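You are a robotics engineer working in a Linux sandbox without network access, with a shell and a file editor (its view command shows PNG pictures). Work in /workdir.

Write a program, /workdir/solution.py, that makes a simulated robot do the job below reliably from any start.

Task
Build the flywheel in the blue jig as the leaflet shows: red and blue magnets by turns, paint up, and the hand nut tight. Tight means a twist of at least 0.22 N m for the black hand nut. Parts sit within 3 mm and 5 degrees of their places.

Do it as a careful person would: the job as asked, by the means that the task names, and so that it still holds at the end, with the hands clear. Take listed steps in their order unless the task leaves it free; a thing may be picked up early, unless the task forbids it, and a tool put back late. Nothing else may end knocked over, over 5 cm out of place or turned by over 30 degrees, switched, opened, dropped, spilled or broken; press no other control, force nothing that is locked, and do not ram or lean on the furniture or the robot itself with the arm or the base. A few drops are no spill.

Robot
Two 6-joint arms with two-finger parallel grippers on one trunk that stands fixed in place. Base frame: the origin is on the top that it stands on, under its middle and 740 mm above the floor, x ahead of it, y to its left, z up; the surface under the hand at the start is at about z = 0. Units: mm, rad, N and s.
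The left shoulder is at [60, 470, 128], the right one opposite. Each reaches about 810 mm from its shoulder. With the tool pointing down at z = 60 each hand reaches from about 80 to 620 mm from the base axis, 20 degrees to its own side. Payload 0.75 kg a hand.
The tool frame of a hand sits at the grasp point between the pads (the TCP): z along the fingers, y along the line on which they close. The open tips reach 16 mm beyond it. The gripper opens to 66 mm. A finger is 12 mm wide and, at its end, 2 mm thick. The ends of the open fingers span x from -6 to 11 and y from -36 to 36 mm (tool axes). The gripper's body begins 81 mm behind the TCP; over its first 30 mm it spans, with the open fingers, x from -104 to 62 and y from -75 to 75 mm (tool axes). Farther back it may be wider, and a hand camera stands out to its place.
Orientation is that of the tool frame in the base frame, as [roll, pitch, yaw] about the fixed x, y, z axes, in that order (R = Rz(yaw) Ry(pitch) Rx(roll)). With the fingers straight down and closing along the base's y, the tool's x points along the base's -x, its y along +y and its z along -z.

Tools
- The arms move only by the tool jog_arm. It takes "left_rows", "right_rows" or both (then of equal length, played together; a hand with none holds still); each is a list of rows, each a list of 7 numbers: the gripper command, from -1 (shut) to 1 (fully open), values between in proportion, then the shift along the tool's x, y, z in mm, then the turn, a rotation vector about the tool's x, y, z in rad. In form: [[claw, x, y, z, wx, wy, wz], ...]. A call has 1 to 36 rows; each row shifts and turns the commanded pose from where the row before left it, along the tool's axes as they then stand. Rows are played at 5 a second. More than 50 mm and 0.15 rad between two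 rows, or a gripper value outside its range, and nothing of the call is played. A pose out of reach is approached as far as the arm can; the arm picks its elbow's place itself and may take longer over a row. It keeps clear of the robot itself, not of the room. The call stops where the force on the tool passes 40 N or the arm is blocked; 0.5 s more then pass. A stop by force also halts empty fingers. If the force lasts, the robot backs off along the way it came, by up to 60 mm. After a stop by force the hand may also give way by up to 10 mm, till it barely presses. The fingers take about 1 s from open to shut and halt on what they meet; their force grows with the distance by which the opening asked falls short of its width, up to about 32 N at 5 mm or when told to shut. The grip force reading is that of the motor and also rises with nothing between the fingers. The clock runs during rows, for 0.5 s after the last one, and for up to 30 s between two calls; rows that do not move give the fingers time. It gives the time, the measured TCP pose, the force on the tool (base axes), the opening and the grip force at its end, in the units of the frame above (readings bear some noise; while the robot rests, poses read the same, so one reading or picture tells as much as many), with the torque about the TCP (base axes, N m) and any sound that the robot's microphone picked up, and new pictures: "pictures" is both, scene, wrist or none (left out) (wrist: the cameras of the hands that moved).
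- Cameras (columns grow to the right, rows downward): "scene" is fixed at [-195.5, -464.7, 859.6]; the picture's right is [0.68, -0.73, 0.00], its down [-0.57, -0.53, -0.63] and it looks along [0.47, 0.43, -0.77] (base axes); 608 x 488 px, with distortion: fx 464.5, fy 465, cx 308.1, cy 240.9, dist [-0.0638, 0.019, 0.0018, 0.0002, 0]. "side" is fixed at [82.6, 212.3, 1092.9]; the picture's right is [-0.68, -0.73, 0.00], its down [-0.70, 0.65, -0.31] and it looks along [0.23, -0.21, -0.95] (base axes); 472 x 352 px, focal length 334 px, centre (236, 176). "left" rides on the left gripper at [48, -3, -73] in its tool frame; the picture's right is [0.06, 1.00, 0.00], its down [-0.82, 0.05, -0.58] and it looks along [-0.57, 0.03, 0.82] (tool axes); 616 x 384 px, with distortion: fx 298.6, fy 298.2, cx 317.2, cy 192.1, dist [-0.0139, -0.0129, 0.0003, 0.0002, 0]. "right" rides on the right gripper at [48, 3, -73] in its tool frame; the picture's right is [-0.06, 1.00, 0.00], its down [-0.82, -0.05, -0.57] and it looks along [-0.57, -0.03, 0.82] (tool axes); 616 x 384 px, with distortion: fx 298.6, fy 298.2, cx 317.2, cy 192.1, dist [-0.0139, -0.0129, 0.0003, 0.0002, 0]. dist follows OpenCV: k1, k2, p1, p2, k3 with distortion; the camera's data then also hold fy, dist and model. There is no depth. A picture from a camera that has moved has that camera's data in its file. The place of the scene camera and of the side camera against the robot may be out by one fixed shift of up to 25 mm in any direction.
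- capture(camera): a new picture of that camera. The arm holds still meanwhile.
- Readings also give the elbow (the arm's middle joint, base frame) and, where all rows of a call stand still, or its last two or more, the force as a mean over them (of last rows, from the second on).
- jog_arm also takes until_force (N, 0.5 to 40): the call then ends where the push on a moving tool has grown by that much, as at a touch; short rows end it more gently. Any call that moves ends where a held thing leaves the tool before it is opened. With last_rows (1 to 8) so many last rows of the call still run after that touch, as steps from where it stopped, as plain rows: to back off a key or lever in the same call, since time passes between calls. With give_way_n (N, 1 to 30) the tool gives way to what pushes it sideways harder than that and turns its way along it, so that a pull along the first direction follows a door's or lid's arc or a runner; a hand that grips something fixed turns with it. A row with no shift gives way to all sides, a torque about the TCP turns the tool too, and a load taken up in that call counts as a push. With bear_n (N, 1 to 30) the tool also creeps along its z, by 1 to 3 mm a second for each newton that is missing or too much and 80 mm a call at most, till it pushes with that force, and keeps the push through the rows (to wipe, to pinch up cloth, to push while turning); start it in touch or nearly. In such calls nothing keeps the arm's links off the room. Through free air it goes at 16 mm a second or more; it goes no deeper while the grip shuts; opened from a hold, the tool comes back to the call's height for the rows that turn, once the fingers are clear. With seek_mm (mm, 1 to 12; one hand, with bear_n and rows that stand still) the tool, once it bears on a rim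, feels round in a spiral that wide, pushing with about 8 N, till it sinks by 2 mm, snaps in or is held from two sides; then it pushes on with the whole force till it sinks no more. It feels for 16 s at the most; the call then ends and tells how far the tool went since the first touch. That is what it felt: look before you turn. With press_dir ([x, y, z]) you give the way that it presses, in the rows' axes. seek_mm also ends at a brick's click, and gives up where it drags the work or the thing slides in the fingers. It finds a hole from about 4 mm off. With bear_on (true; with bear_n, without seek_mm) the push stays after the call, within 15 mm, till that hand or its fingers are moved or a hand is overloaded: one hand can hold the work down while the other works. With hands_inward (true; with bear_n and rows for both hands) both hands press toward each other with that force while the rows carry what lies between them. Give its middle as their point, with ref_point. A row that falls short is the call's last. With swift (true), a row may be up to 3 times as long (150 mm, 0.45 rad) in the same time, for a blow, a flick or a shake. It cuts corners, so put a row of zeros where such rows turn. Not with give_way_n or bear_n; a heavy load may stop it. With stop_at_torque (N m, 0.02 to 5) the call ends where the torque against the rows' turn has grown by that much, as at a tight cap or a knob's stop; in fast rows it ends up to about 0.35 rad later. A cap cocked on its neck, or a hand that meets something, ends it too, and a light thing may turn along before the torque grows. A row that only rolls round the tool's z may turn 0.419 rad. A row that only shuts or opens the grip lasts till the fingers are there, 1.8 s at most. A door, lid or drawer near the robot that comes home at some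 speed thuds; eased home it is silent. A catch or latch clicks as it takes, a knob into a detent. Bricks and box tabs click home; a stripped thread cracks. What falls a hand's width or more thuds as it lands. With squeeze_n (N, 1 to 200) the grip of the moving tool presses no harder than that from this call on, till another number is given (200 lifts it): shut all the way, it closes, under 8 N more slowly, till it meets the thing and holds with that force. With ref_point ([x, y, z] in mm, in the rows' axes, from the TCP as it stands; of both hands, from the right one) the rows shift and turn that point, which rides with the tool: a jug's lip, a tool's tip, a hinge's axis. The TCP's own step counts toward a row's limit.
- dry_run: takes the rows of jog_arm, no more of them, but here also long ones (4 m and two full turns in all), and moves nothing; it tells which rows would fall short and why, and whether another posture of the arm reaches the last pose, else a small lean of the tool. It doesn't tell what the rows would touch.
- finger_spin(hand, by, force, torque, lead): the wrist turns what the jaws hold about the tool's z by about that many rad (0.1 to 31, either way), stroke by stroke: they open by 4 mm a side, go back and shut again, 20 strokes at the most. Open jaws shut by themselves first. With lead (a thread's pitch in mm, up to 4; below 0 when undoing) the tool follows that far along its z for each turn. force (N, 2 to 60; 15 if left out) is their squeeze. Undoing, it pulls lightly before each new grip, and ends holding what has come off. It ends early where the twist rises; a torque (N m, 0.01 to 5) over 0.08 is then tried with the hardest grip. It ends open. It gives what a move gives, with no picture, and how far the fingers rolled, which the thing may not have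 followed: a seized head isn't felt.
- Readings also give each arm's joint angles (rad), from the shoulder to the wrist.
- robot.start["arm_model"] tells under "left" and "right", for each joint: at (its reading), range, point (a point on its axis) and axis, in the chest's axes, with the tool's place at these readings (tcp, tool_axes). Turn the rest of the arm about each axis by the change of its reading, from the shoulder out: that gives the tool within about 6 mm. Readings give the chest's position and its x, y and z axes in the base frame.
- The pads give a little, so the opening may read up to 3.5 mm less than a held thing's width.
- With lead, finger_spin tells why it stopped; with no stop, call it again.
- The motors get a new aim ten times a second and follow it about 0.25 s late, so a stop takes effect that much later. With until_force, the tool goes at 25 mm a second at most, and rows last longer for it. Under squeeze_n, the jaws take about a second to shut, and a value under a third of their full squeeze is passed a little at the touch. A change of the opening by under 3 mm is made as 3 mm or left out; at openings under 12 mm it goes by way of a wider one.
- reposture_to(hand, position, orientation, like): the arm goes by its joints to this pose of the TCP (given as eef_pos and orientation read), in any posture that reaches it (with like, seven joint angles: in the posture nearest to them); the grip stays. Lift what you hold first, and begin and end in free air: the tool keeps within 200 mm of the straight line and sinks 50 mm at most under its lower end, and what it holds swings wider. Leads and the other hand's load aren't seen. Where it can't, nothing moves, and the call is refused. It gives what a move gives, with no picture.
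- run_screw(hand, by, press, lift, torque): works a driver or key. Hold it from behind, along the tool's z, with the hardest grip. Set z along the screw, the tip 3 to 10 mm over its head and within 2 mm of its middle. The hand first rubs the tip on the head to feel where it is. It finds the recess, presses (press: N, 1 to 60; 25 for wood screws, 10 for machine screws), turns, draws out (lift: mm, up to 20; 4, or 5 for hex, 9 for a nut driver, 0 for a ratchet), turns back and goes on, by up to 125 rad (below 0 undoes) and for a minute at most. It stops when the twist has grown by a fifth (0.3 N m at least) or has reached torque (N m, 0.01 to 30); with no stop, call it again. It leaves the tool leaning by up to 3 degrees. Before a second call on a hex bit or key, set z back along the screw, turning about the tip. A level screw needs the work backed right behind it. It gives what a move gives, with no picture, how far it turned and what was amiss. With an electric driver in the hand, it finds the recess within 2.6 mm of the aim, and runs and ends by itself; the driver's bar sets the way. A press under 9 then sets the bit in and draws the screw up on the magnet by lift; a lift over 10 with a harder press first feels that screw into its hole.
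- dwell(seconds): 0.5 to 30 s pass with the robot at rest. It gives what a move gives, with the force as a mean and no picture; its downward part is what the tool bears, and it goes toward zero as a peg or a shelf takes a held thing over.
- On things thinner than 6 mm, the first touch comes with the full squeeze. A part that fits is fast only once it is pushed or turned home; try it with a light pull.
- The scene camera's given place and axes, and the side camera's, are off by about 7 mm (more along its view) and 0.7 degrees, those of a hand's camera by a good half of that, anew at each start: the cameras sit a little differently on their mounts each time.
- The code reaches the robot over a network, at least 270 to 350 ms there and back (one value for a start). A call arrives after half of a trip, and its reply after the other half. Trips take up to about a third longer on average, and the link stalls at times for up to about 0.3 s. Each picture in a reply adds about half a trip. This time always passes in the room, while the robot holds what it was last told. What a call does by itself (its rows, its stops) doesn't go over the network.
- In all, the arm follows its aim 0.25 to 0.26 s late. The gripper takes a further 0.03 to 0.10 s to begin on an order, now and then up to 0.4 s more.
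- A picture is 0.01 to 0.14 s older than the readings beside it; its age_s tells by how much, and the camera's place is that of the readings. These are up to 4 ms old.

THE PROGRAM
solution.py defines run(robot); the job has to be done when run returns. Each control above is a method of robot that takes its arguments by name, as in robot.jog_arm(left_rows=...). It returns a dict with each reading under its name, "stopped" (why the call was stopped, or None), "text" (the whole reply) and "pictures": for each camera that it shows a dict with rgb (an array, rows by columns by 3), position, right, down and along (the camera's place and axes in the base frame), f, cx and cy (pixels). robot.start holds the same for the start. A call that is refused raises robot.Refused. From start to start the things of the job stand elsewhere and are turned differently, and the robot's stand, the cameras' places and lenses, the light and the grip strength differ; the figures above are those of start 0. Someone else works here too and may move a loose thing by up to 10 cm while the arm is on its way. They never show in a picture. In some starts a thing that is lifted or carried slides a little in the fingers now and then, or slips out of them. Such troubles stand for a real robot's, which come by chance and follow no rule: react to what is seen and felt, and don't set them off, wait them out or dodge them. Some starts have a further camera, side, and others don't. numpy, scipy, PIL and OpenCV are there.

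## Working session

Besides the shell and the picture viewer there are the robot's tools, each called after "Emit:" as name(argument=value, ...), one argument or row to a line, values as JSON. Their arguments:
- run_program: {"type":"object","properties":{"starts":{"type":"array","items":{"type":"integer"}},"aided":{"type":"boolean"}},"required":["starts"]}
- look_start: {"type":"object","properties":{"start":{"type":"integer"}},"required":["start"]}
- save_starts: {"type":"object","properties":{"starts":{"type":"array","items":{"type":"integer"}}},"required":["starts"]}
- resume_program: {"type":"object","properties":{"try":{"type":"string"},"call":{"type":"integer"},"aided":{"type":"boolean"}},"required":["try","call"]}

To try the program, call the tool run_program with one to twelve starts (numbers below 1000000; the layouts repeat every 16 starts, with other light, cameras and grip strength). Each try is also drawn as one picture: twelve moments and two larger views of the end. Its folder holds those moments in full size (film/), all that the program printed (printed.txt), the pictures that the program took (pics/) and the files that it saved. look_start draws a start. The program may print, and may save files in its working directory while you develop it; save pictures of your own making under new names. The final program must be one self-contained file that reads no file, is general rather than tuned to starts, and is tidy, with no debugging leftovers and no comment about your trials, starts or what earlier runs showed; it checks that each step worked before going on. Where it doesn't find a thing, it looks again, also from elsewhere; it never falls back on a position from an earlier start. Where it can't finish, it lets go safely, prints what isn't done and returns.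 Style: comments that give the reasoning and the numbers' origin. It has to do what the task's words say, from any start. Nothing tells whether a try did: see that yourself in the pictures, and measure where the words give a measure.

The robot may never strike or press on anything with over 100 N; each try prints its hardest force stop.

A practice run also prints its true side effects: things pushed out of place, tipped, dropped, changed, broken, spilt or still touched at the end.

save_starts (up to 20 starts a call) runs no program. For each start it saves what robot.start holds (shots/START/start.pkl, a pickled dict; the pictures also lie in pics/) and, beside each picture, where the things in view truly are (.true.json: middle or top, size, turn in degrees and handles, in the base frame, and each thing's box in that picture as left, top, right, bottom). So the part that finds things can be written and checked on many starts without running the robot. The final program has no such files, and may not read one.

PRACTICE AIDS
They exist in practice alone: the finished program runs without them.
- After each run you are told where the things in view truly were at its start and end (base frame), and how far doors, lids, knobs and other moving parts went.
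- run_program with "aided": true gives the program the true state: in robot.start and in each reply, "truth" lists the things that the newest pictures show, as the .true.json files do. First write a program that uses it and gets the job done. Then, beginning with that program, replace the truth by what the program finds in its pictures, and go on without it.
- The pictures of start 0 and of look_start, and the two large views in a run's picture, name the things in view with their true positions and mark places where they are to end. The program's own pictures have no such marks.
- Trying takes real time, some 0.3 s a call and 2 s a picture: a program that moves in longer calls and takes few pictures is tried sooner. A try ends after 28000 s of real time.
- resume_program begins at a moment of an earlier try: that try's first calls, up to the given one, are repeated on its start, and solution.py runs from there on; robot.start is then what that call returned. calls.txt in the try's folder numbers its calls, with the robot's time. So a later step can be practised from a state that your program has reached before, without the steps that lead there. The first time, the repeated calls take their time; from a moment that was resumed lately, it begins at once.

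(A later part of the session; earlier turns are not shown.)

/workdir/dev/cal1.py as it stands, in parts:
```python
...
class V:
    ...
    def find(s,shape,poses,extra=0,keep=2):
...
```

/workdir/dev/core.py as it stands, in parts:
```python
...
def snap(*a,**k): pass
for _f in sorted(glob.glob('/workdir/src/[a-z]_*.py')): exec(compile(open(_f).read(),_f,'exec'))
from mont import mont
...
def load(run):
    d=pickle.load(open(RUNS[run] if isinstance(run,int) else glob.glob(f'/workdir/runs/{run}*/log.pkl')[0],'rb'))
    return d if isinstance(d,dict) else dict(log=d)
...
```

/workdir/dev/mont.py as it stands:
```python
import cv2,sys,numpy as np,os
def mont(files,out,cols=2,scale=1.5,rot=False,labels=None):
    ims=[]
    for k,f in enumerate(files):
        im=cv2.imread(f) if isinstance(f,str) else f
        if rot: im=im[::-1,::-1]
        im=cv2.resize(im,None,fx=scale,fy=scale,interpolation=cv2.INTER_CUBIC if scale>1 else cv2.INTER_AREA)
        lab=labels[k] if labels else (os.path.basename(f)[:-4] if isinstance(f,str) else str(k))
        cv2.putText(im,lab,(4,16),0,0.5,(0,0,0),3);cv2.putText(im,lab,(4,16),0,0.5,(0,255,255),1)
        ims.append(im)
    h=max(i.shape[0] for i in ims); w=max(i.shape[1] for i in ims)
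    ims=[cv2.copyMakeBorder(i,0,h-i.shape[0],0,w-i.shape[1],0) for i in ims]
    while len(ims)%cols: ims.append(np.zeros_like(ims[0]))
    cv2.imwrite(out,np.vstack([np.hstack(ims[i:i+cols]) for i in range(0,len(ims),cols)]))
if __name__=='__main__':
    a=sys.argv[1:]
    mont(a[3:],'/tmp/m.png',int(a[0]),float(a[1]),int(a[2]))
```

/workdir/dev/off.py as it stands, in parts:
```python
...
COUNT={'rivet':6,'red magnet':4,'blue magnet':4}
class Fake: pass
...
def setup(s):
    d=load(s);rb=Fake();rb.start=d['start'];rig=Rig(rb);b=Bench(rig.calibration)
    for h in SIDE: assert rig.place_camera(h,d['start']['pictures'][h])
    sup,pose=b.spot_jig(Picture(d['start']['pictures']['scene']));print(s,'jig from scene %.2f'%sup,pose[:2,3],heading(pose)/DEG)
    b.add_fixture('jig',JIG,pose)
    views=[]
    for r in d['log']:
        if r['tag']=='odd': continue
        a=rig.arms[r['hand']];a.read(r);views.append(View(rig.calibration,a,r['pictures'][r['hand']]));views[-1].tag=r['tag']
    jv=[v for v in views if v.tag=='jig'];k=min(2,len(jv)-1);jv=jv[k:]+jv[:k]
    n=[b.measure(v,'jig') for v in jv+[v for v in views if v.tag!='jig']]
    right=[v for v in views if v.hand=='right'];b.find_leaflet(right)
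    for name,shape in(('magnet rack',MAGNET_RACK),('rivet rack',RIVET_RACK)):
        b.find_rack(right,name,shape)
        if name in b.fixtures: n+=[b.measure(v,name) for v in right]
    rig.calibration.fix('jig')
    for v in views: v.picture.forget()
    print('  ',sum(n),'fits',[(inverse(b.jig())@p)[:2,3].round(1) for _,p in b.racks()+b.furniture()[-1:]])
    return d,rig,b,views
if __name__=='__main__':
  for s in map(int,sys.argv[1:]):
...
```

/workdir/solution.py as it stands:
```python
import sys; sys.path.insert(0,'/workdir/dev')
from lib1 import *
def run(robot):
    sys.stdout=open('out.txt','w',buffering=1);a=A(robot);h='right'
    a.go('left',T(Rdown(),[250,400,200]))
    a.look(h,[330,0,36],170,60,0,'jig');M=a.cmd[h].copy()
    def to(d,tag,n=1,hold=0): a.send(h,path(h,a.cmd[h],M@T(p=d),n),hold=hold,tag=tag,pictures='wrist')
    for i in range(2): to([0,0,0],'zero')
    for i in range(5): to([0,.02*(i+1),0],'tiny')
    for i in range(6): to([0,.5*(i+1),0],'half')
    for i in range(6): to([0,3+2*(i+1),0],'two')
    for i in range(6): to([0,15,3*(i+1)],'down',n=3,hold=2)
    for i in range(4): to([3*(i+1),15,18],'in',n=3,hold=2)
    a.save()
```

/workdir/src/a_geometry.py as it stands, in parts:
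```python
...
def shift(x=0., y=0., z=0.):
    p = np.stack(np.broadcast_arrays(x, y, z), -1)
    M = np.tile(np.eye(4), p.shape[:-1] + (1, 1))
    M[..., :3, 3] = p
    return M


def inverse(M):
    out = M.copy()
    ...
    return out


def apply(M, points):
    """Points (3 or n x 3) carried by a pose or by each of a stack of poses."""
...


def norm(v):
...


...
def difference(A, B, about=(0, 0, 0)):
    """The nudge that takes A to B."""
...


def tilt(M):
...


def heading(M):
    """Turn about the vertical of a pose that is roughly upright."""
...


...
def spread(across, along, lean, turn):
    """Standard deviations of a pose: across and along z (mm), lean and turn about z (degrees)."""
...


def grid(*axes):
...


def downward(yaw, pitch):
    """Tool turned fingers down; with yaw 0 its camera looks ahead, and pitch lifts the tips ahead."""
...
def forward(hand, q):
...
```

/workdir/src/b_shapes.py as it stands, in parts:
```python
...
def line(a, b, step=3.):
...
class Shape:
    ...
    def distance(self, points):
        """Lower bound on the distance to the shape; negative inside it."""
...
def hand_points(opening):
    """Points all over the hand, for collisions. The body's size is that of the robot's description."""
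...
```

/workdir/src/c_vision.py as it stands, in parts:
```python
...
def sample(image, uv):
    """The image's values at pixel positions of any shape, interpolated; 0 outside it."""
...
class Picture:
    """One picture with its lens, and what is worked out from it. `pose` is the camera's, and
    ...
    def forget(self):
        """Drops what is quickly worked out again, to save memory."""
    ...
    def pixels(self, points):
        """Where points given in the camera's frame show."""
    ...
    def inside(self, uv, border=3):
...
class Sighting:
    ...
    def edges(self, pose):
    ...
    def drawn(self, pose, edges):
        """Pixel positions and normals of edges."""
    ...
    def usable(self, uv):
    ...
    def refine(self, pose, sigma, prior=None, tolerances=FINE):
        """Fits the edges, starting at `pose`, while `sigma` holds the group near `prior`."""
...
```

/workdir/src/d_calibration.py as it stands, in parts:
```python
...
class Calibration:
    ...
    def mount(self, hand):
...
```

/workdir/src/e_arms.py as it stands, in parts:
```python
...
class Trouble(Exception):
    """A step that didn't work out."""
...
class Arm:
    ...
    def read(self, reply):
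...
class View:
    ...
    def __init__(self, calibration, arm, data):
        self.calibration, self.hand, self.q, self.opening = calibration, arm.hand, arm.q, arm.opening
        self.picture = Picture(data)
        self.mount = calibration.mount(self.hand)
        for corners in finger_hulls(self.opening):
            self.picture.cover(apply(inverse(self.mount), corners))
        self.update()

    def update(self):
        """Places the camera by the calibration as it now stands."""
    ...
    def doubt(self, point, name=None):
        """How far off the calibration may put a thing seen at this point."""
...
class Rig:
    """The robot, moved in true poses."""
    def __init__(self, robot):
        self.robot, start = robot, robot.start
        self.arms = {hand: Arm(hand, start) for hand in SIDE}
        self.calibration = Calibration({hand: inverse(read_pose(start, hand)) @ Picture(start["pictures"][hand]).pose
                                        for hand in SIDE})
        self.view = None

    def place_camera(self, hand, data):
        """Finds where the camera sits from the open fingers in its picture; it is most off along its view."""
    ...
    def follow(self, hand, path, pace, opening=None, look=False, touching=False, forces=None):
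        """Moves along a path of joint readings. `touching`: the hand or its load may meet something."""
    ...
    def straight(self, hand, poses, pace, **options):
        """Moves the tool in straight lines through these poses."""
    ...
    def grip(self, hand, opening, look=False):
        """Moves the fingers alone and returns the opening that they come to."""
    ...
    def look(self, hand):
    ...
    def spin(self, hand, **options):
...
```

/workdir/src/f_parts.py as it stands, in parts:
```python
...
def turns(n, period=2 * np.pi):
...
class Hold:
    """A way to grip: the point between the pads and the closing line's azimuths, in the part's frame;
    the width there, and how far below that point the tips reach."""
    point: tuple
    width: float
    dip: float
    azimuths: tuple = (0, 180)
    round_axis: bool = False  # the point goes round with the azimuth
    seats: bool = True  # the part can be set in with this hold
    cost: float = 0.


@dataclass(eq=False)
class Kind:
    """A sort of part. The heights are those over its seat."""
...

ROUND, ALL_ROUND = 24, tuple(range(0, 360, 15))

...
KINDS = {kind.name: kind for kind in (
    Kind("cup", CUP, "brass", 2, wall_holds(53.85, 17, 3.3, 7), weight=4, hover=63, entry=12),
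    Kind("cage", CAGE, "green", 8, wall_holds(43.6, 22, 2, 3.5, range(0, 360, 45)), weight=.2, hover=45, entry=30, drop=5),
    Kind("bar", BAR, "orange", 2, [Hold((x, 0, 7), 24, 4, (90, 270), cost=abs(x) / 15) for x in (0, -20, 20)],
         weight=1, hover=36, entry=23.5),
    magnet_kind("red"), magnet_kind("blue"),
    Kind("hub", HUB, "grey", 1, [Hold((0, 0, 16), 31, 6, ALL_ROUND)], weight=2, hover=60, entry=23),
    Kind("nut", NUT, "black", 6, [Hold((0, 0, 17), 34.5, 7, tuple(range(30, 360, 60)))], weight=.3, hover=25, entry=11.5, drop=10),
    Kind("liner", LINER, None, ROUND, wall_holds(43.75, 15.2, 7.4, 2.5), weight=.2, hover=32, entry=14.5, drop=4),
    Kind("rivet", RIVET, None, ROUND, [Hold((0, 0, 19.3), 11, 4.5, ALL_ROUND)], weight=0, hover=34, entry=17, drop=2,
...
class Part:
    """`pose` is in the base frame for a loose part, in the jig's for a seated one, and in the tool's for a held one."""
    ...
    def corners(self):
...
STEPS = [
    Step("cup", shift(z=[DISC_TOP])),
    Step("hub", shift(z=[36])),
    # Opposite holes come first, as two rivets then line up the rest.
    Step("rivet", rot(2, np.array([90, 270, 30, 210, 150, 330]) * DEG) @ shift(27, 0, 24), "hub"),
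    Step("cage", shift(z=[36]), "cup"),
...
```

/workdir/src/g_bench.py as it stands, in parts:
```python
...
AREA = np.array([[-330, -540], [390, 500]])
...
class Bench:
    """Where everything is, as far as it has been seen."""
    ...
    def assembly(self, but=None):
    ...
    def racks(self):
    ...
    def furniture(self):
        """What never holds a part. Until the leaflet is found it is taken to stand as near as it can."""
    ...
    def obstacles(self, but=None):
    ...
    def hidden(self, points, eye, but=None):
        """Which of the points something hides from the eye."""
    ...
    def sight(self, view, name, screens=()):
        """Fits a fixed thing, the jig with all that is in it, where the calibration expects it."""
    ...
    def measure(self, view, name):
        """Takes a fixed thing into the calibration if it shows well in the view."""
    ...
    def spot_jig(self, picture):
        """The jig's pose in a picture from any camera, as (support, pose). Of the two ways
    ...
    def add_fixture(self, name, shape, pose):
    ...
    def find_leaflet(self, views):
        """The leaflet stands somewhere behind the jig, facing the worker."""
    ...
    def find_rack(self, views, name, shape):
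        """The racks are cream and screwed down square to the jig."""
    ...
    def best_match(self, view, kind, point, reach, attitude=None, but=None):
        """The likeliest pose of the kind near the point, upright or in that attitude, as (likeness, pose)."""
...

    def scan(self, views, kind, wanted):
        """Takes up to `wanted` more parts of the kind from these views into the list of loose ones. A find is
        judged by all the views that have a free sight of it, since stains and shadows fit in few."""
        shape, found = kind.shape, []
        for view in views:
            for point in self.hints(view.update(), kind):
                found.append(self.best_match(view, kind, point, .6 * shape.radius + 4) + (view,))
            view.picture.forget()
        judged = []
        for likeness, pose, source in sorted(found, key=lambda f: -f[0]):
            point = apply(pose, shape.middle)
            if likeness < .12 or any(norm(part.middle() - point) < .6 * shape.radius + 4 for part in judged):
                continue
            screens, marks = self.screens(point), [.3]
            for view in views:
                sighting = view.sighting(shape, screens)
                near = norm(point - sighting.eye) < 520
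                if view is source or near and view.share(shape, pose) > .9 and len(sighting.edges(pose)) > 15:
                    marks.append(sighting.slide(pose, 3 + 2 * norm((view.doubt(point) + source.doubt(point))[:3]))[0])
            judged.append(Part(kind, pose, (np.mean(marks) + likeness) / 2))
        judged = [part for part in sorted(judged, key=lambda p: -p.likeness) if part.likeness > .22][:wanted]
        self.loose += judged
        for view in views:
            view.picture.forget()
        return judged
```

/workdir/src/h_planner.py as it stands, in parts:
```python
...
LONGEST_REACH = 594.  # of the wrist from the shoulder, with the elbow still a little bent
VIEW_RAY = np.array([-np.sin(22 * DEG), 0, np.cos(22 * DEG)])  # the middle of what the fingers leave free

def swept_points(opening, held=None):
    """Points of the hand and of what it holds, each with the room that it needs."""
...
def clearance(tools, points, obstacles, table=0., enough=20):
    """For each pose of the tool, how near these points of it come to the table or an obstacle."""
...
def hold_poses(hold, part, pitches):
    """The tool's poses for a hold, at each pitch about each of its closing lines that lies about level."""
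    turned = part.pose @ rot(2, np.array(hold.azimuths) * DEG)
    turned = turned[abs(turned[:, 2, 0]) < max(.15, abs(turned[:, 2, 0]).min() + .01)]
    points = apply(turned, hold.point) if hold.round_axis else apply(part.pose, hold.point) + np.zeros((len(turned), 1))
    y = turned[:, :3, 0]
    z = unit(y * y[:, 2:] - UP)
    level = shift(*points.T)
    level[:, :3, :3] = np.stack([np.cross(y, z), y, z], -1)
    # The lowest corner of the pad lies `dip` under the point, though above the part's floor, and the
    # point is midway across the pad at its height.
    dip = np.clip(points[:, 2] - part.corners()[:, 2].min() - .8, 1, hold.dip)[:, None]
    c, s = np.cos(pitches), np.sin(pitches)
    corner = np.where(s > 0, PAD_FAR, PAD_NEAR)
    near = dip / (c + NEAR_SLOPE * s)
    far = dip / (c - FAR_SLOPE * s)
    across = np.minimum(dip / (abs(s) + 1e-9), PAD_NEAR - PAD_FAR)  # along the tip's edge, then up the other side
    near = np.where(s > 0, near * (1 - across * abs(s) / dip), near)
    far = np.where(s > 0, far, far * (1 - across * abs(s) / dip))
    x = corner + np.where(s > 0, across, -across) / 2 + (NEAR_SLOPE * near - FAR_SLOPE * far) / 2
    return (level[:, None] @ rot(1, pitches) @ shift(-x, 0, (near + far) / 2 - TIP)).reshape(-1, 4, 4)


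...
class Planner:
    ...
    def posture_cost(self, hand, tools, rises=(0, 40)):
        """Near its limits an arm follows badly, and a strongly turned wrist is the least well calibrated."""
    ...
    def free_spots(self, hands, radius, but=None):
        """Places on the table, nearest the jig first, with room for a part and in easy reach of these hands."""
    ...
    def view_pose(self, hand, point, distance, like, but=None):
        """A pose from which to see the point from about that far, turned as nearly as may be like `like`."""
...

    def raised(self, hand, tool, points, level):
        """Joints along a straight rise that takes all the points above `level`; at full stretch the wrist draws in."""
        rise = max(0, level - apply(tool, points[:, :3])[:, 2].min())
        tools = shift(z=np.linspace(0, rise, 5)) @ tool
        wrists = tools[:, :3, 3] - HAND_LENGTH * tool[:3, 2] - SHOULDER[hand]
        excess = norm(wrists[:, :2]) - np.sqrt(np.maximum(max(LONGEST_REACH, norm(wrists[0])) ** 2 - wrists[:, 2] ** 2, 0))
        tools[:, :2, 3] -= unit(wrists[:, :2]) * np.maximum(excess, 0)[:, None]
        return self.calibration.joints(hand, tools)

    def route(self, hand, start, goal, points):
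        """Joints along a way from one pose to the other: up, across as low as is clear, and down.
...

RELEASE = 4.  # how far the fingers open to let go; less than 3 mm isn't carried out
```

```bash
cd /workdir; python3 - <<'E'
def sub(f,a,b):
    s=open(f).read();assert s.count(a)==1,(f,a,s.count(a));open(f,'w').write(s.replace(a,b))
f='src/f_parts.py'
sub(f,'''    cost: float = 0.
''','''    cost: float = 0.
    spins: bool = False  # the part has to sit on the tool's own axis
''')
sub(f,'''    Kind("nut", NUT, "black", 6, [Hold((0, 0, 17), 34.5, 7, tuple(range(30, 360, 60)))], weight=.3, hover=25, entry=11.5, drop=10),
''','''    Kind("nut", NUT, "black", 6, [Hold((0, 0, 17), 34.5, 8, NOTCHES, spins=True), Hold((0, 0, 17), 34.5, 7, NOTCHES, seats=False)],
         weight=.3, hover=25, entry=11.5, drop=10),
''')
sub(f,"ROUND, ALL_ROUND = 24, tuple(range(0, 360, 15))","ROUND, ALL_ROUND, NOTCHES = 24, range(0, 360, 15), range(30, 360, 60)")
f='src/h_planner.py'
sub(f,'''    # The lowest corner of the pad''','''    if hold.spins:
        return level @ shift(z=hold.dip - TIP)
    # The lowest corner of the pad''')
sub(f,'''

RELEASE = 4.  # how far the fingers open to let go; less than 3 mm isn't carried out
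''','')
sub(f,'''VIEW_RAY =''','''RELEASE = 4.  # how far the fingers open to let go; less than 3 mm isn't carried out
VIEW_RAY =''')
sub(f,'''    def raised(self''','''    def lookouts(self, hand, height):
        """Poses all over the hand's reach from which to search the table."""
        bearing, r, yaw, pitch = grid(np.arange(-100, 101, 14) * DEG, range(140, 600, 65),
                                      np.array([-80, -40, 0, 40, 80]) * DEG, np.array([-22, 5]) * DEG).T
        tools = shift(*SHOULDER[hand][:2], height) @ rot(2, bearing) @ shift(r) @ downward(yaw, pitch)
        tools = tools[self.posture_cost(hand, tools, [0]) < 2]
        return tools[clearance(tools, swept_points(FULL_OPENING), self.bench.obstacles()) > 15]

    def raised(self''')
E
cat > src/i_job.py <<'E'


# --------------------------------------------------------------------- job

# Paces in mm a row: an empty hand, a laden one, near things, and into a fit.
BRISK, LADEN, NEAR, GENTLE = 46, 32, 14, 6


class Worker:
    """Moves and looks with one arm at a time, while the other waits out of the way."""

    def __init__(self, robot):
        self.robot, self.rig = robot, Rig(robot)
        self.bench = Bench(self.rig.calibration)
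        self.planner = Planner(self.rig.calibration, self.bench)
        self.hand, self.held, self.parked = "left", None, set()

    @property
    def arm(self):
        return self.rig.arms[self.hand]

    def tool(self):
        return self.rig.tool(self.hand)

    def move(self, poses, pace, **options):
        self.rig.straight(self.hand, poses, pace, **options)

    def travel(self, goal, opening=None, look=False):
        points = swept_points(max(self.arm.opening, opening or 0), self.held)
        path = self.planner.route(self.hand, self.tool(), goal, points)
        self.parked.discard(self.hand)
        self.rig.follow(self.hand, path, LADEN if self.held else BRISK, opening, look)

    def park(self):
        """Before its own shoulder a hand is beyond the other's reach."""
        if self.hand not in self.parked:
            self.travel(shift(*SHOULDER[self.hand][:2]) @ shift(240, 0, 200) @ downward(0, 0), FULL_OPENING)
            self.parked.add(self.hand)

    def use(self, hand):
        if hand != self.hand:
            self.park()
            self.hand = hand

    def look_at(self, point, distance, like=None, but=None):
        tool = self.planner.view_pose(self.hand, point, distance, self.tool() if like is None else like, but)
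        if tool is None:
            raise Trouble("there is no place to look from")
        self.travel(tool, FULL_OPENING, look=True)
        return self.rig.view

    def sweep(self, hand, points, weights, height, least):
        """Yields views of the table, each time the one that shows most of the weighted points for the way
        to it, till none shows `least`. What has been seen loses its weight."""
        self.use(hand)
        picture, tools = self.rig.look(hand).picture, self.planner.lookouts(hand, height)
        cameras = tools @ self.rig.calibration.mount(hand)
        local = apply(inverse(cameras), points)
        uv = picture.pixels(local)
        # A rivet can be made out from up to 130 mm farther than straight below the camera.
        shown = (picture.inside(uv, 20) & (sample(cv2.erode(picture.free, np.ones((25, 25))), uv) > 0)
                 & (norm(local) < height + 200) & (local[..., 2] > 0))
        joints = self.rig.calibration.joints(hand, tools)
        while True:
            gains = shown @ weights
            best = (gains / (1.5 + (abs(joints - self.arm.q) * (2, 2, 2, 1, 1, 1)).max(1))).argmax()
            if gains[best] < least:
                return
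            try:
                self.travel(tools[best], FULL_OPENING, look=True)
                weights[shown[best]] *= .5 * self.bench.hidden(points[shown[best]], cameras[best, :3, 3]) + .03
                yield self.rig.view
            except Trouble:
                pass
            shown[best] = False


class Surveyor(Worker):
    """Finds the jig, calibrates the arms on it and finds the parts."""

    def find_jig(self):
        pictures = self.robot.start["pictures"]
        for hand in SIDE:
            if not self.rig.place_camera(hand, pictures[hand]):
                self.use(hand)
                self.park()
                self.rig.place_camera(hand, self.rig.look(hand).data)
        fixed = [name for name in ("scene", "side") if name in pictures]
        support, pose = max((self.bench.spot_jig(Picture(pictures[name])) for name in fixed), key=lambda f: f[0])
        if support < .6:
            for hand in SIDE:
                self.use(hand)
                self.park()
            support, pose = max((self.bench.spot_jig(Picture(self.robot.capture(camera=name)["pictures"][name]))
                                 for name in fixed), key=lambda f: f[0])
        if support < .5:
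            raise Trouble("the jig wasn't found")
        self.bench.add_fixture("jig", JIG, pose)

    def calibrate(self, hand, turns_and_pitches):
        """Views of the jig with the wrist turned and pitched in several ways tell the joints' errors apart."""
        self.use(hand)
        views, good = [], 0
        for turn, pitch in np.array(turns_and_pitches) * DEG:
            middle = apply(self.bench.jig(), JIG.middle)
            bearing = np.arctan2(*(middle - SHOULDER[hand])[1::-1])
            views.append(self.look_at(middle, 210, downward(bearing + turn, pitch)))
            good += self.bench.measure(views[-1], "jig")
        if good < 2:
            raise Trouble(f"the {hand} arm couldn't be calibrated")
        return views

    def table_points(self):
        points = apply(self.bench.jig(), grid(*(np.arange(*ends, 30) for ends in AREA.T), [10]))
        return points[clearance(shift(*points.T), np.zeros((1, 4)), self.bench.furniture(), -50) > 0]

    def survey(self):
        bench = self.bench
        self.find_jig()
        self.use("right")
        views = self.calibrate("right", [(0, -5), (50, 25), (110, 0), (-40, 20), (-100, 0)])
        bench.find_leaflet(views)
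        points = self.table_points()
        weights = np.ones(len(points))
        for hand in ("right", "left"):
            if hand == "left":
                views += self.calibrate("left", [(0, 0), (-60, 10), (60, 10)])
            for view in self.sweep(hand, points, weights, 170, 9):
                bench.measure(view, "jig")
                views.append(view)
            if hand == "right":
                if bench.leaflet is None:
                    bench.find_leaflet(views)
                for name, shape in (("magnet rack", MAGNET_RACK), ("rivet rack", RIVET_RACK)):
                    bench.find_rack(views, name, shape)
                    for view in views if name in bench.fixtures else ():
                        bench.measure(view, name)
                        view.picture.forget()
        self.rig.calibration.fix("jig")
        log("survey", len(views), "views; jig", pose_text(bench.jig()), [(n, pose_text(inverse(bench.jig()) @ p)) for n, p in zip("mr", [p for _, p in bench.racks()])], "leaflet", None if bench.leaflet is None else pose_text(inverse(bench.jig()) @ bench.leaflet))  #DEV
        for kind in KINDS.values():
            bench.scan(views, kind, sum(len(step.seats) for step in STEPS if step.name == kind.name))
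        log_parts(self)  #DEV

    def search(self, kind, near):
        """Searches the table for one more part of the kind, outward from where one was last known."""
        points = self.table_points()
        for height, radius in ((110, 130), (150, 1e4)):
            weights = np.exp(-.5 * (norm(points - near) / min(radius, 600)) ** 4) + .2 * (radius > 600)
            for hand in sorted(SIDE, key=lambda h: norm(SHOULDER[h] - near)):
                for view in self.sweep(hand, points, weights, height, 1):
                    if self.bench.scan([view], kind, 1, thorough=True):
                        return
        raise Trouble(f"no {kind.name} was found")

    def examine(self, view, part, reach):
        """Fits a loose part anew in a close view; returns whether it is there."""
        kind, bench = part.kind, self.bench
        sighting, best = view.sighting(kind.shape, bench.screens(part.middle(), part)), (0, None)
        for attitude in (None, *kind.tumbled):
            likeness, pose = bench.best_match(view, kind, part.middle(), reach, attitude, part)
            fit = sighting.refine(pose, spread(2, 1.5 if kind.shape.radius > 30 else .7, 1, 6), tolerances=COARSE[3:])
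            log("   examine", kind.name, "%.2f %.2f %.2f" % (likeness, fit.support, fit.seen), pose_text(fit.pose))  #DEV
            best = max(best, (likeness * fit.support, fit), key=lambda f: f[0])
            if best[0] > .45:
                break
        mark, fit = best
        snap("look " + kind.name, sighting, fit and fit.pose)  #DEV
        if mark < .25 or fit.support < .6:
            return False
        part.pose, part.likeness = fit.pose, 1 + mark
        return True


class Builder(Surveyor):
    """Takes the parts and sets them in."""

    def feel(self, sigma):
        """Measures the held part in the fingers from the newest picture."""
        held = self.held
        sighting = self.rig.view.in_hand(held.kind.shape)
        fit = sighting.refine(held.pose, sigma, tolerances=COARSE[3:])
        log("   feel %.2f %.2f" % (fit.support, fit.seen), pose_text(difference(held.pose, fit.pose, held.kind.shape.middle)))  #DEV
        snap("feel " + held.kind.name, sighting, fit.pose)  #DEV
        held.pose = fit.pose

    def pick(self, part, plan):
        kind = part.kind
        grasp = part.pose @ plan.grip
        tips = apply(grasp, hand_points(plan.opening))[:, 2].min()
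        rise = shift(z=part.corners()[:, 2].max() + 10 - tips)
        self.travel(rise @ grasp, plan.opening, look=True)
        sighting = self.rig.view.sighting(kind.shape, self.bench.screens(part.middle(), part))
        likeness, pose = sighting.search([part.pose], 5)[0]
        fit = sighting.refine(pose, spread(2, 1 if kind.shape.radius > 30 else .5, .7, 1.5))
        log("   pregrasp %.2f %.2f %.2f" % (likeness, fit.support, fit.seen), pose_text(difference(part.pose, fit.pose, kind.shape.middle)))  #DEV
        snap("pre " + kind.name, sighting, fit.pose)  #DEV
        if fit.support < .5:
            raise Trouble("the part has gone")
        part.pose = fit.pose
        grasp = part.pose @ plan.grip
        self.move([shift(z=.8 * rise[2, 3]) @ grasp, grasp], NEAR, touching=True)
        if norm(difference(self.tool(), grasp, (0, 0, TIP))[:3]) > 1.2:
            self.move(grasp, NEAR, touching=True)
        before = self.tool()
        width = self.rig.grip(self.hand, 0)
        log("   grip %.1f of %.1f" % (width, plan.hold.width), "off", pose_text(difference(np.eye(4), inverse(grasp) @ before, (0, 0, TIP))), "moved", pose_text(difference(np.eye(4), inverse(before) @ self.tool(), (0, 0, TIP))))  #DEV
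        if not plan.hold.width - 4 < width < plan.hold.width + 3:
            raise Trouble("the fingers didn't close on the part")
        # The pads centre the part along their closing line.
        in_hand = inverse(before) @ part.pose
        in_hand = shift(y=(inverse(plan.grip) - in_hand)[1] @ np.r_[plan.grip[:3, 3], 1]) @ in_hand
        self.bench.loose.remove(part)
        self.held, self.width = Part(kind, in_hand, tries=part.tries), width
        self.arm.force_point = self.held.middle()
        self.arm.doubt[:, 0, 0] += (.003 * kind.weight) ** 2
        self.move(shift(z=28) @ self.tool(), NEAR, look=True, forces=[kind.weight * UP] * 3)
        self.feel(np.array([1, .3, 1, 4 * DEG, 3 * DEG, 3 * DEG]))

    def release(self):
        """Lets go and rises straight up, clear of the part."""
        self.held = None
        self.rig.grip(self.hand, self.width + RELEASE + 1)
        self.move(shift(z=25) @ self.tool(), NEAR, forces=np.zeros(3))

    def aim(self, pose):
        """The tool's pose that puts the held part there."""
        return pose @ inverse(self.held.pose)

    def put_down(self, pose):
        held = self.held
        self.travel(self.aim(shift(z=15) @ pose), look=True)
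        self.feel(np.array([1, .3, 1, 2 * DEG, 3 * DEG, 1 * DEG]))
        self.move(self.aim(pose), GENTLE, touching=True)
        self.move(self.aim(shift(z=-1) @ pose), GENTLE, touching=True, forces=-.5 * UP)
        self.bench.loose.append(Part(held.kind, self.tool() @ held.pose, 2, held.tries))
        self.release()

    def sight_jig(self):
        """Where the jig is by the newest picture, for the arm as it stands now."""
        view = self.rig.view
        screens = [(self.held.kind.shape, view.update().tool @ self.held.pose)] if self.held else []
        sighting, fit = self.bench.sight(view, "jig", screens)
        log("   jig %.2f %.2f" % (fit.support, fit.seen), pose_text(difference(self.bench.jig(), fit.pose, (0, 0, 45))))  #DEV
        snap("jig", sighting, fit.pose)  #DEV
        return fit.pose if fit.support > .4 else self.bench.jig()

    def set_in(self, seat):
        kind = self.held.kind
        self.travel(self.aim(self.bench.jig() @ shift(z=kind.hover) @ seat), look=True)
        for _ in range(6):
            self.feel(np.array([.5, .1, .5, 1 * DEG, 1 * DEG, .5 * DEG]))
            place = self.sight_jig() @ seat
            miss = difference(place, self.tool() @ self.held.pose)
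            log("   hover", pose_text(miss))  #DEV
            if miss[2] < kind.entry + 7 and norm(miss[:2]) < .6:
                break
            self.move([self.aim(shift(z=h) @ place) for h in (max(miss[2] - 3, kind.entry + 4), kind.entry + 4)], NEAR, look=True)
        goal = self.aim(shift(z=kind.drop) @ place)
        self.move(goal, GENTLE, touching=True)
        log("   down", pose_text(difference(place, self.tool() @ self.held.pose)))  #DEV
        if kind.name == "nut":
            return self.screw_on()
        self.move(goal, GENTLE, touching=True, forces=-1 * UP, look=True)
        log("   borne", pose_text(difference(place, self.tool() @ self.held.pose)))  #DEV
        self.release()

    def screw_on(self):
        self.move(self.tool(), GENTLE, touching=True, forces=-2 * UP)
        self.held = None
        for _ in range(5):
            reply = self.rig.spin(self.hand, by=31, force=20, torque=.35, lead=1.25)
            log(reply["text"], pose_text(inverse(self.bench.jig()) @ self.tool()))  #DEV
            if reply["stopped"]:
                break
        self.rig.grip(self.hand, 50)
        self.move(shift(z=25) @ self.tool(), NEAR, forces=np.zeros(3))

    def check(self, kind, seat):
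        """Looks at a seat; returns the part's fit in the jig's frame."""
        view = self.look_at(apply(self.bench.jig() @ seat, kind.shape.middle), 135 + kind.shape.radius)
        sighting, jig = self.bench.sight(view, "jig", [(kind.shape, self.bench.jig() @ seat)])
        sighting = view.sighting(kind.shape, [(shape, jig.pose @ pose) for shape, pose in self.bench.assembly()])
        likeness, pose = sighting.search([jig.pose @ shift(z=h) @ seat for h in np.arange(0, kind.entry + 2, 2)], 1.5)[0]
        fit = sighting.refine(pose, spread(.5, 2, 1.5, 3))
        pose = inverse(jig.pose) @ fit.pose
        log("   check jig %.2f part %.2f %.2f %.2f" % (jig.support, likeness, fit.support, fit.seen), pose_text(difference(seat, pose)))  #DEV
        snap("check " + kind.name, sighting, fit.pose)  #DEV
        return pose if fit.support > .5 else None

    def seats_for(self, step, free):
        """The step's free seats in each turn that fits, as the leaflet has them and as the guide really offers them."""
        nominal = (step.seats[free][:, None] @ turns(KINDS[step.name].symmetry)).reshape(-1, 4, 4)
        for guide in self.bench.seated:
            if guide.kind.name == step.guide:
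                offset = guide.pose @ inverse(guide.seat)
                return nominal, shift(*offset[:2, 3]) @ rot(2, heading(offset)) @ nominal
        return nominal, nominal

    def choose(self, part, seats, hands):
        """The plan for a part: straight into a seat, or else to a place on the table from where it can go there."""
        kind = part.kind
        goals = self.bench.jig() @ shift(z=kind.drop) @ seats
        order = np.arange(len(seats)) // kind.symmetry * (.6 if kind.name == "rivet" else 0)
        plans = [self.planner.plan(hand, part, goals, order, seating=True) for hand in hands]
        direct = min((plan for plan in plans if plan), key=lambda plan: plan.cost + (plan.hand == "left"), default=None)
        if direct and direct.cost < 7 + 3 * part.tries + 10 * (kind.name == "rivet"):
            return direct, None
        for hand in hands:
            spots = self.planner.free_spots({hand, "right"}, kind.shape.radius, part)
            leans = (0,) if tilt(part.pose) < 20 * DEG else (0, -6, 6)
            poses = (shift(*spots.T)[:, None, None] @ turns(18)[:, None] @ rot(0, np.array(leans) * DEG)).reshape(-1, 4, 4)
            costs = grid(np.arange(len(spots)) * .3, np.zeros(18), np.abs(leans) / 6).sum(1)
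            plan = self.planner.plan(hand, part, poses, costs, seating=False) if len(spots) else None
            if plan and (not direct or plan.cost < direct.cost - 3):
                return plan, poses[plan.goal]
        if not direct:
            raise Trouble(f"the {kind.name} can't be reached")
        return direct, None

    def fit_one(self, step, free):
        """One try at bringing a part nearer to its seat. Returns the seat's number once it is in."""
        kind, bench = KINDS[step.name], self.bench
        if not any(part.kind is kind for part in bench.loose):
            self.search(kind, self.last_known.get(kind, bench.jig()[:3, 3]))
        part = max((part for part in bench.loose if part.kind is kind), key=lambda p: p.likeness - p.tries / 3)
        nominal, seats = self.seats_for(step, free)
        plan, _ = self.choose(part, seats, sorted(SIDE, key=lambda hand: norm(SHOULDER[hand] - part.middle())))
        log("PART", kind.name, pose_text(part.pose), plan.hand, "cost %.1f" % plan.cost)  #DEV
        self.use(plan.hand)
        view = self.look_at(part.middle(), 135 + kind.shape.radius, part.pose @ plan.grip, part)
        self.last_known[kind] = part.middle()
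        if not self.examine(view, part, 14 + .2 * kind.shape.radius):
            bench.loose.remove(part)
            return None
        plan, spot = self.choose(part, seats, [self.hand])
        log("   plan cost %.1f" % plan.cost, "lean %.0f" % (180 - tilt(part.pose @ plan.grip) / DEG), "opening", plan.opening, "goal", plan.goal if spot is None else pose_text(spot))  #DEV
        part.tries += 1
        self.pick(part, plan)
        if spot is not None:
            return self.put_down(spot)
        self.set_in(seats[plan.goal])
        pose = self.check(kind, seats[plan.goal])
        bench.seated.append(Part(kind, seats[plan.goal] if pose is None else pose, seat=nominal[plan.goal]))
        return free[plan.goal // kind.symmetry]

    def recover(self):
        self.held = None
        self.rig.grip(self.hand, self.arm.opening + RELEASE + 1)
        self.move(shift(z=25) @ self.tool(), NEAR, forces=np.zeros(3))

    def build(self):
        self.last_known = {}
        for step in STEPS:
            free = list(range(len(step.seats)))
            free = dev_free(step, free)  #DEV
            for _ in range(3 * len(free) + 5):
                if not free:
                    break
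                try:
                    seat = self.fit_one(step, free)
                    if seat is not None:
                        free.remove(seat)
                except Trouble as trouble:
                    log("TROUBLE", trouble)  #DEV
                    self.recover()
            if free:
                raise Trouble(f"the {step.name} isn't in")


def run(robot):
    robot = dev_wrap(robot)  #DEV
    builder = Builder(robot)
    try:
        builder.survey()
        builder.build()
        print("The flywheel is built.")
    except Trouble as trouble:
        print("Not done:", trouble)
    builder.park()
    dev_end(builder)  #DEV
E
python3 - <<'E'
def sub(f,a,b):
    s=open(f).read();assert s.count(a)==1,(f,a,s.count(a));open(f,'w').write(s.replace(a,b))
f='/workdir/src/g_bench.py'
sub(f,"def scan(self, views, kind, wanted):","def scan(self, views, kind, wanted, thorough=False):")
sub(f,'''                found.append(self.best_match(view, kind, point, .6 * shape.radius + 4) + (view,))''','''                found += [self.best_match(view, kind, point, .6 * shape.radius + 4, attitude) + (view,)
                          for attitude in (None, *kind.tumbled * thorough)]''')
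sub('/workdir/src/e_arms.py',"        self.picture = Picture(data)\n","        self.data, self.picture = data, Picture(data)\n")
E
cat > dev/hooks.py <<'E'
# development hooks, appended to the program by build.py
import os, sys, time, pickle, traceback
np.set_printoptions(precision=2, suppress=True, linewidth=200)
_D = dict(t=0., n=0, out=None, snaps=[], truth={}, replay=False, calls=0)
def pose_text(p):
    p = np.asarray(p)
    if p.shape == (4, 4): return "(%.1f %.1f %.1f t%.1f h%.1f)" % (*p[:3, 3], tilt(p) / DEG, heading(p) / DEG)
    return "[%.1f %.1f %.1f|%.1f %.1f %.1f]" % (*p[:3], *p[3:] / DEG)
def log(*a, level=1):
    if _D['out']: print(("%d %.0f" % (_D['calls'], _D['t'])) + (" ~" if level > 1 else ""), *a, file=_D['out'], flush=True)
def snap(tag, sighting, pose):
    if not _D['out'] or _D.get('nosnap'): return
    pic = sighting.picture; k = 2
    im = cv2.resize(pic.rgb[..., ::-1], None, fx=k, fy=k, interpolation=cv2.INTER_CUBIC)
    if pose is not None:
        uv = sighting.drawn(pose, sighting.edges(pose))[0]; uv = (uv[sighting.usable(uv)] + .5) * k - .5
        for u in uv: cv2.circle(im, (int(round(u[0])), int(round(u[1]))), 1, (255, 0, 255), -1)
        if len(uv):
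            x0, y0 = np.maximum(uv.min(0) - 50, 0).astype(int); x1, y1 = (uv.max(0) + 50).astype(int); im = im[y0:y1, x0:x1]
    os.makedirs(_D['dir'] + '/snaps', exist_ok=True)
    cv2.imwrite(_D['dir'] + '/snaps/%04d_%s.jpg' % (_D['calls'], tag.replace(' ', '_')), im[::-1, ::-1], [cv2.IMWRITE_JPEG_QUALITY, 88])
def log_parts(job):
    for p in job.bench.loose: log("  part", p.kind.name, "%.2f" % p.likeness, pose_text(p.pose))
class _Wrap:
    def __init__(s, robot):
        s.robot, s.start, s.Refused = robot, robot.start, robot.Refused
        s.f = None if _D['replay'] else open('replies.pkl', 'wb')
        if s.f: pickle.dump(('start', {}, robot.start), s.f)
    def __getattr__(s, name):
        def call(**kw):
            r = getattr(s.robot, name)(**kw); _D['calls'] += 1; _D['t'] = r.get('time_s', _D['t'])
            if s.f: pickle.dump((name, kw, r), s.f); s.f.flush()
            for t in r.get('truth') or []:
                key = (t['name'], *t['centre'], t.get('tilt'))
                if key not in _D['truth'] and _D['calls'] > 45: log("      truth", t['name'], t['centre'], 'yaw', t.get('yaw'), 'tilt', t.get('tilt'), level=2)
                _D['truth'][key] = 1
            return r
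        return call
def dev_wrap(robot):
    if not _D['replay']: _D['out'] = open('out.txt', 'w'); _D['dir'] = '.'
    _D['c0'] = time.process_time()
    return _Wrap(robot)
def dev_free(step, free):
    return free[:DEV_LIMITS.get(step.name, 99)]
def dev_end(job):
    log("END cpu %.0f" % (time.process_time() - _D['c0']))
    print("t", _D['t'], "cpu %.0f" % (time.process_time() - _D['c0']))
E
cat > build.py <<'E'
"""python3 build.py [final] [name=count ...]"""
import glob,sys,re
src=''.join(open(f).read() for f in sorted(glob.glob('/workdir/src/[a-z]_*.py')))
if 'final' in sys.argv:
    src=''.join(l for l in src.splitlines(True) if not l.rstrip().endswith('#DEV'))
else:
    lim={a.split('=')[0].replace('_',' '):int(a.split('=')[1]) for a in sys.argv[1:] if '=' in a}
    src+='\n\nDEV_LIMITS=%r\n'%lim+open('/workdir/dev/hooks.py').read()
compile(src,'solution.py','exec')
open('/workdir/solution.py','w').write(src);print(len(src.splitlines()),'lines')
E
cat > dev/replay.py <<'E'
"""replay.py RUN [upto]: runs the current sources against a run's recorded replies; keeps the job in `job`"""
import sys,glob,pickle,os,time
sys.path.insert(0,'/workdir/dev')
def records(run):
    f=open(glob.glob(f'/workdir/runs/{run}/replies.pkl')[0],'rb')
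    while True:
        try: yield pickle.load(f)
        except EOFError: return
class Done(BaseException): pass
class Robot:
    class Refused(Exception): pass
    def __init__(s,run,upto): s.it=records(run);s.start=next(s.it)[2];s.n=0;s.upto=upto
    def __getattr__(s,name):
        def call(**kw):
            s.n+=1
            if s.n>s.upto: raise Done
            try: n,k,r=next(s.it)
            except StopIteration: raise Done
            if n!=name or sorted(k)!=sorted(kw): print('DIVERGED at',s.n,n,list(k),name,list(kw));raise Done
            return r
        return call
def replay(run,upto=10**9,own=False,out=sys.stdout,patch=None):
    g={'__name__':'sol'};import types;m=types.ModuleType('sol');sys.modules['sol']=m;g=m.__dict__
    if own: exec(compile(open(f'/workdir/runs/{run}/solution.py').read(),f'/workdir/runs/{run}/solution.py','exec'),g)
    else:
        for f in sorted(glob.glob('/workdir/src/[a-z]_*.py')): exec(compile(open(f).read(),f,'exec'),g)
        src=open(f'/workdir/runs/{run}/solution.py').read();i=src.find('DEV_LIMITS=');exec(src[i:src.index('\n',i)] if i>0 else 'DEV_LIMITS={}',g)
        exec(open('/workdir/dev/hooks.py').read(),g)
    g['_D'].update(replay=True,out=out,dir='/tmp/replay',nosnap=out is None)
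    B=g['Builder'];init=B.__init__
    def keep(s,r): g['job']=s;init(s,r)
    B.__init__=keep
    if patch: patch(g)
    try: g['run'](Robot(run,upto))
    except Done: pass
    return g
if __name__=='__main__': replay(sys.argv[1],int(sys.argv[2]) if len(sys.argv)>2 else 10**9,'own' in sys.argv)
E
python3 build.py rivet=2 red_magnet=1 blue_magnet=1
```

```text
2071 lines
```

```bash
cd /workdir/dev; export OMP_NUM_THREADS=1; cat > plantest.py <<'E'
from off import *
exec(open('hooks.py').read().split('def log')[0])
s=int(sys.argv[1]);d,rig,b,views=setup(s)
for kind in KINDS.values(): b.scan(views,kind,COUNT.get(kind.name,1))
rb=Fake();rb.start=d['start'];job=Builder(rb);job.rig=rig;job.bench=b;job.planner=Planner(rig.calibration,b)
t=time.time();L=job.planner.lookouts('right',170);print(len(L),'lookouts %.2f'%(time.time()-t))
for step in STEPS:
    free=list(range(len(step.seats)));kind=KINDS[step.name]
    for part in [p for p in b.loose if p.kind is kind]:
        t=time.time();nom,seats=job.seats_for(step,free)
        try: plan,spot=job.choose(part,seats,sorted(SIDE,key=lambda hand:norm(SHOULDER[hand]-part.middle())))
        except Trouble as e: print(kind.name,e);continue
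        t1=time.time();v=job.planner.view_pose(plan.hand,part.middle(),135+kind.shape.radius,part.pose@plan.grip,part);t2=time.time()
        b.loose.remove(part);goal=(b.jig()@shift(z=kind.hover)@seats[plan.goal] if spot is None else spot)@plan.grip
        path=job.planner.route(plan.hand,shift(z=28)@part.pose@plan.grip,goal,swept_points(plan.hold.width,Part(kind,inverse(plan.grip))))
        print(kind.name,pose_text(part.pose),plan.hand,'cost %.1f lean %.0f'%(plan.cost,180-tilt(part.pose@plan.grip)/DEG),plan.opening,plan.goal,'' if spot is None else pose_text(spot),'top %.0f'%forward(plan.hand,path)[:,2,3].max(),'t %.2f %.2f %.2f'%(t1-t,t2-t1,time.time()-t2))
        k=plan.goal if spot is None else 0
        b.seated.append(Part(kind,seats[k],seat=nom[k]));free.remove(free[k//kind.symmetry])
E
python3 plantest.py 0 & python3 plantest.py 2 > /tmp/o2 2>&1; wait; cat /tmp/o2
```

```text
0 jig from scene 0.93 [329.81  -5.46] -0.6142116945830186
   18 fits [array([  10.2, -190. ]), array([  25.5, -334.7]), array([242.5,  -4.3])]
886 lookouts 0.16
cup (130.4 105.7 -0.5 t0.0 h120.0) right cost 0.5 lean 10 13.3 1  top 127 t 0.29 0.02 0.03
hub (369.4 199.5 -0.0 t0.0 h38.3) left cost 0.0 lean 0 41 0  top 128 t 0.06 0.02 0.04
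rivet (107.1 -271.2 -0.0 t0.0 h0.0) right cost 0.0 lean 0 21 0 (141.9 -133.7 0.0 t0.0 h0.0) top 79 t 0.40 0.02 0.01
rivet (389.4 -388.0 -0.0 t0.0 h0.0) right cost 0.0 lean 0 21 3 (141.9 -133.7 0.0 t0.0 h60.0) top 79 t 0.36 0.02 0.01
rivet (498.4 -240.8 -0.0 t0.0 h0.0) right cost 0.0 lean 0 21 0 (141.9 -133.7 0.0 t0.0 h0.0) top 81 t 0.33 0.03 0.01
rivet (216.4 -389.0 -0.0 t0.0 h0.0) right cost 0.1 lean 0 21 2 (141.9 -133.7 0.0 t0.0 h40.0) top 79 t 0.30 0.02 0.01
rivet (245.5 -333.1 -0.0 t0.0 h0.0) right cost 0.0 lean 0 21 2 (141.9 -133.7 0.0 t0.0 h40.0) top 79 t 0.25 0.03 0.01
rivet (503.3 -373.8 -0.0 t0.0 h0.0) right cost 0.0 lean 0 21 3 (141.9 -133.7 0.0 t0.0 h60.0) top 80 t 0.16 0.03 0.01
cage (341.4 346.7 -0.0 t0.0 h28.1) left cost 1.9 lean 0 12 0  top 136 t 0.05 0.02 0.04
red magnet (225.1 -103.1 -0.0 t0.0 h100.8) right cost 1.4 lean 0 16.2 2  top 114 t 0.02 0.02 0.01
red magnet (396.3 -156.2 5.5 t0.0 h0.0) right cost 1.4 lean 0 16.2 2  top 114 t 0.03 0.02 0.01
red magnet (307.8 -160.3 -0.0 t0.0 h0.0) right cost 2.7 lean 10 16.2 0  top 117 t 0.03 0.27 0.02
red magnet (117.0 -25.7 -0.0 t0.0 h172.8) right cost 1.5 lean 10 42.7 13 (162.1 -13.7 0.0 t0.0 h-100.0) top 77 t 0.07 0.03 0.01
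blue magnet (353.4 -212.5 5.5 t0.0 h0.0) right cost 1.4 lean 0 16.2 3  top 115 t 0.03 0.03 0.02
blue magnet (476.6 -209.5 -0.0 t0.0 h-72.0) right cost 1.5 lean 0 16.2 2  top 114 t 0.02 0.02 0.01
blue magnet (308.7 -254.9 -0.0 t0.0 h-14.4) right cost 1.9 lean 0 16.2 1  top 115 t 0.02 0.02 0.02
blue magnet (184.5 -240.8 -0.0 t0.0 h-100.8) right cost 5.0 lean 20 16.2 0  top 144 t 0.01 0.03 0.06
liner (591.0 117.3 -0.0 t0.0 h0.0) left cost 2.6 lean 10 17.4 2  top 131 t 0.09 0.18 0.05
bar (481.5 -90.4 -0.0 t0.0 h29.0) right cost 0.4 lean 10 34 0  top 123 t 0.04 0.02 0.04
nut (480.4 -319.9 -0.0 t0.0 h15.0) right cost 0.1 lean 0 44.5 1  top 128 t 0.01 0.03 0.01
2 jig from scene 0.84 [ 303.88 -184.56] -0.10903272462105656
   21 fits [array([   9.9, -189.4]), array([  25. , -334.1]), array([222.7,  -1.1])]
909 lookouts 0.13
cup (211.3 -7.7 -0.5 t0.0 h175.0) right cost 0.5 lean 10 13.3 1  top 130 t 0.25 0.02 0.04
hub (467.8 -146.4 -0.0 t0.0 h68.9) right cost 0.0 lean 0 41 0  top 128 t 0.07 0.03 0.04
rivet (196.7 -242.5 -0.0 t0.0 h0.0) right cost 0.0 lean 0 21 1 (152.8 -191.0 0.0 t0.0 h20.0) top 76 t 0.55 0.02 0.01
rivet (394.2 -587.8 -0.0 t0.0 h0.0) right cost 0.0 lean 0 21 4 (152.8 -191.0 0.0 t0.0 h80.0) top 76 t 0.41 0.02 0.02
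rivet (169.1 -360.6 -0.0 t0.0 h0.0) right cost 0.3 lean 10 21 1 (152.8 -191.0 0.0 t0.0 h20.0) top 75 t 0.48 0.03 0.01
rivet (139.1 -629.2 -0.0 t0.0 h0.0) right cost 0.1 lean 0 21 7 (152.8 -191.0 0.0 t0.0 h140.0) top 77 t 0.31 0.02 0.01
rivet (236.7 -427.2 -0.0 t0.0 h0.0) right cost 0.0 lean 0 21 4 (152.8 -191.0 0.0 t0.0 h80.0) top 77 t 0.41 0.02 0.01
rivet (513.4 -564.1 -0.0 t0.0 h0.0) right cost 0.0 lean 0 21 4 (152.8 -191.0 0.0 t0.0 h80.0) top 76 t 0.20 0.03 0.01
cage (235.7 176.1 -0.0 t0.0 h39.4) right cost 4.6 lean 20 12 5  top 137 t 0.06 0.02 0.06
red magnet (354.2 -314.8 -0.0 t0.0 h-28.8) right cost 1.4 lean 0 16.2 3  top 110 t 0.03 0.02 0.01
red magnet (384.6 -354.4 -0.0 t0.0 h0.0) right cost 2.4 lean 0 16.2 0  top 111 t 0.03 0.25 0.02
red magnet (300.0 -357.9 -0.0 t0.0 h0.0) right cost 2.5 lean 0 16.2 1  top 110 t 0.03 0.22 0.02
red magnet (163.5 -302.8 -0.0 t0.0 h-14.4) right cost 1.6 lean 0 16.2 0  top 111 t 0.02 0.03 0.03
blue magnet (407.6 -461.7 -0.0 t0.0 h-72.0) right cost 1.3 lean 0 16.2 3  top 110 t 0.03 0.03 0.02
blue magnet (341.0 -402.7 -0.0 t0.0 h0.0) right cost 3.2 lean 0 16.2 0  top 111 t 0.03 0.24 0.03
blue magnet (346.2 -420.3 -0.0 t0.0 h0.0) right cost 2.4 lean 0 16.2 0  top 110 t 0.03 0.24 0.02
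blue magnet (191.6 -475.7 -0.0 t0.0 h-129.6) right cost 3.0 lean 20 16.2 0  top 110 t 0.02 0.02 0.02
liner (429.1 0.2 -0.0 t0.0 h0.0) right cost 1.9 lean 0 17.4 4  top 131 t 0.22 0.03 0.06
bar (576.3 -603.0 -0.0 t0.0 h121.9) right cost 0.1 lean 0 34 1  top 116 t 0.03 0.02 0.04
nut (499.1 -446.1 -0.0 t0.0 h30.0) right cost 0.1 lean 0 44.5 2  top 123 t 0.01 0.03 0.02
```

```bash
cd /workdir/dev; cat > cl.py <<'E'
from core import *
obs=[(JIG,np.eye(4)),(CUP,shift(z=32)),(HUB,shift(z=36))]
k=KINDS['rivet'];part=Part(k,shift(27,0,26));P=np.arange(-50,51,10)*DEG
for h in k.holds:
    tools=hold_poses(h,part,P);r=clearance(tools,swept_points(15),obs).reshape(24,-1);print(r[:13].round(1))
pts=swept_points(15);T=tools.reshape(24,-1,4,4)[6,5];w=apply(T,pts[:,:3]);d=np.min([s.distance(apply(inverse(p),w)) for s,p in obs],0)-pts[:,3];i=np.argsort(d)[:6];print(np.c_[pts[i],w[i],d[i]])
E
python3 cl.py
```

```text
[[-4.7 -3.8 -3.9 -4.2 -4.3 -4.1 -4.3 -3.8 -3.7 -3.7 -4.5]
 [-4.8 -4.8 -4.6 -3.9 -4.8 -3.8 -4.8 -3.8 -3.5 -3.  -5. ]
 [-4.3 -4.5 -4.1 -4.7 -4.  -4.5 -3.4 -3.8 -3.  -3.1 -3.2]
 [-7.3 -4.3 -4.4 -4.1 -3.4 -4.  -2.8 -1.5 -2.4 -3.  -2.9]
 [-4.9 -4.6 -3.9 -4.2 -3.1 -1.4 -2.2 -0.9 -2.3 -3.7 -3.7]
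 [-4.8 -2.9 -3.  -2.4 -0.7 -0.2 -0.6 -2.3 -2.3 -2.2 -2.9]
 [-5.1 -3.8 -2.4 -1.2 -0.2 -0.2 -0.2 -2.3 -2.9 -2.5 -3.3]
 [-4.8 -2.9 -3.  -2.4 -0.7 -0.2 -0.6 -2.3 -2.3 -2.2 -2.9]
 [-4.9 -4.6 -3.9 -4.2 -3.1 -1.4 -2.2 -0.9 -2.3 -3.7 -3.7]
 [-7.3 -4.3 -4.4 -4.1 -3.4 -4.  -2.8 -1.5 -2.4 -3.  -2.9]
 [-4.3 -4.5 -4.1 -4.7 -4.  -4.5 -3.4 -3.8 -3.  -3.1 -3.2]
 [-4.8 -4.8 -4.6 -3.9 -4.8 -3.8 -4.8 -3.8 -3.5 -3.  -5. ]
 [-4.7 -3.8 -3.9 -4.2 -4.3 -4.1 -4.3 -3.8 -3.7 -3.7 -4.5]]
[[-0.9  -7.38 14.6   0.   31.63 -7.38 40.8  -0.2 ]
 [ 9.1  -7.38 14.6   0.   21.63 -7.38 40.8  -0.2 ]
 [-0.9   7.38 14.6   0.   31.63  7.38 40.8  -0.2 ]
 [ 9.1  -9.01 14.6   0.   21.63 -9.01 40.8  -0.2 ]
 [ 9.1   9.01 14.6   0.   21.63  9.01 40.8  -0.2 ]
 [-0.9   9.01 14.6   0.   31.63  9.01 40.8  -0.2 ]]
```

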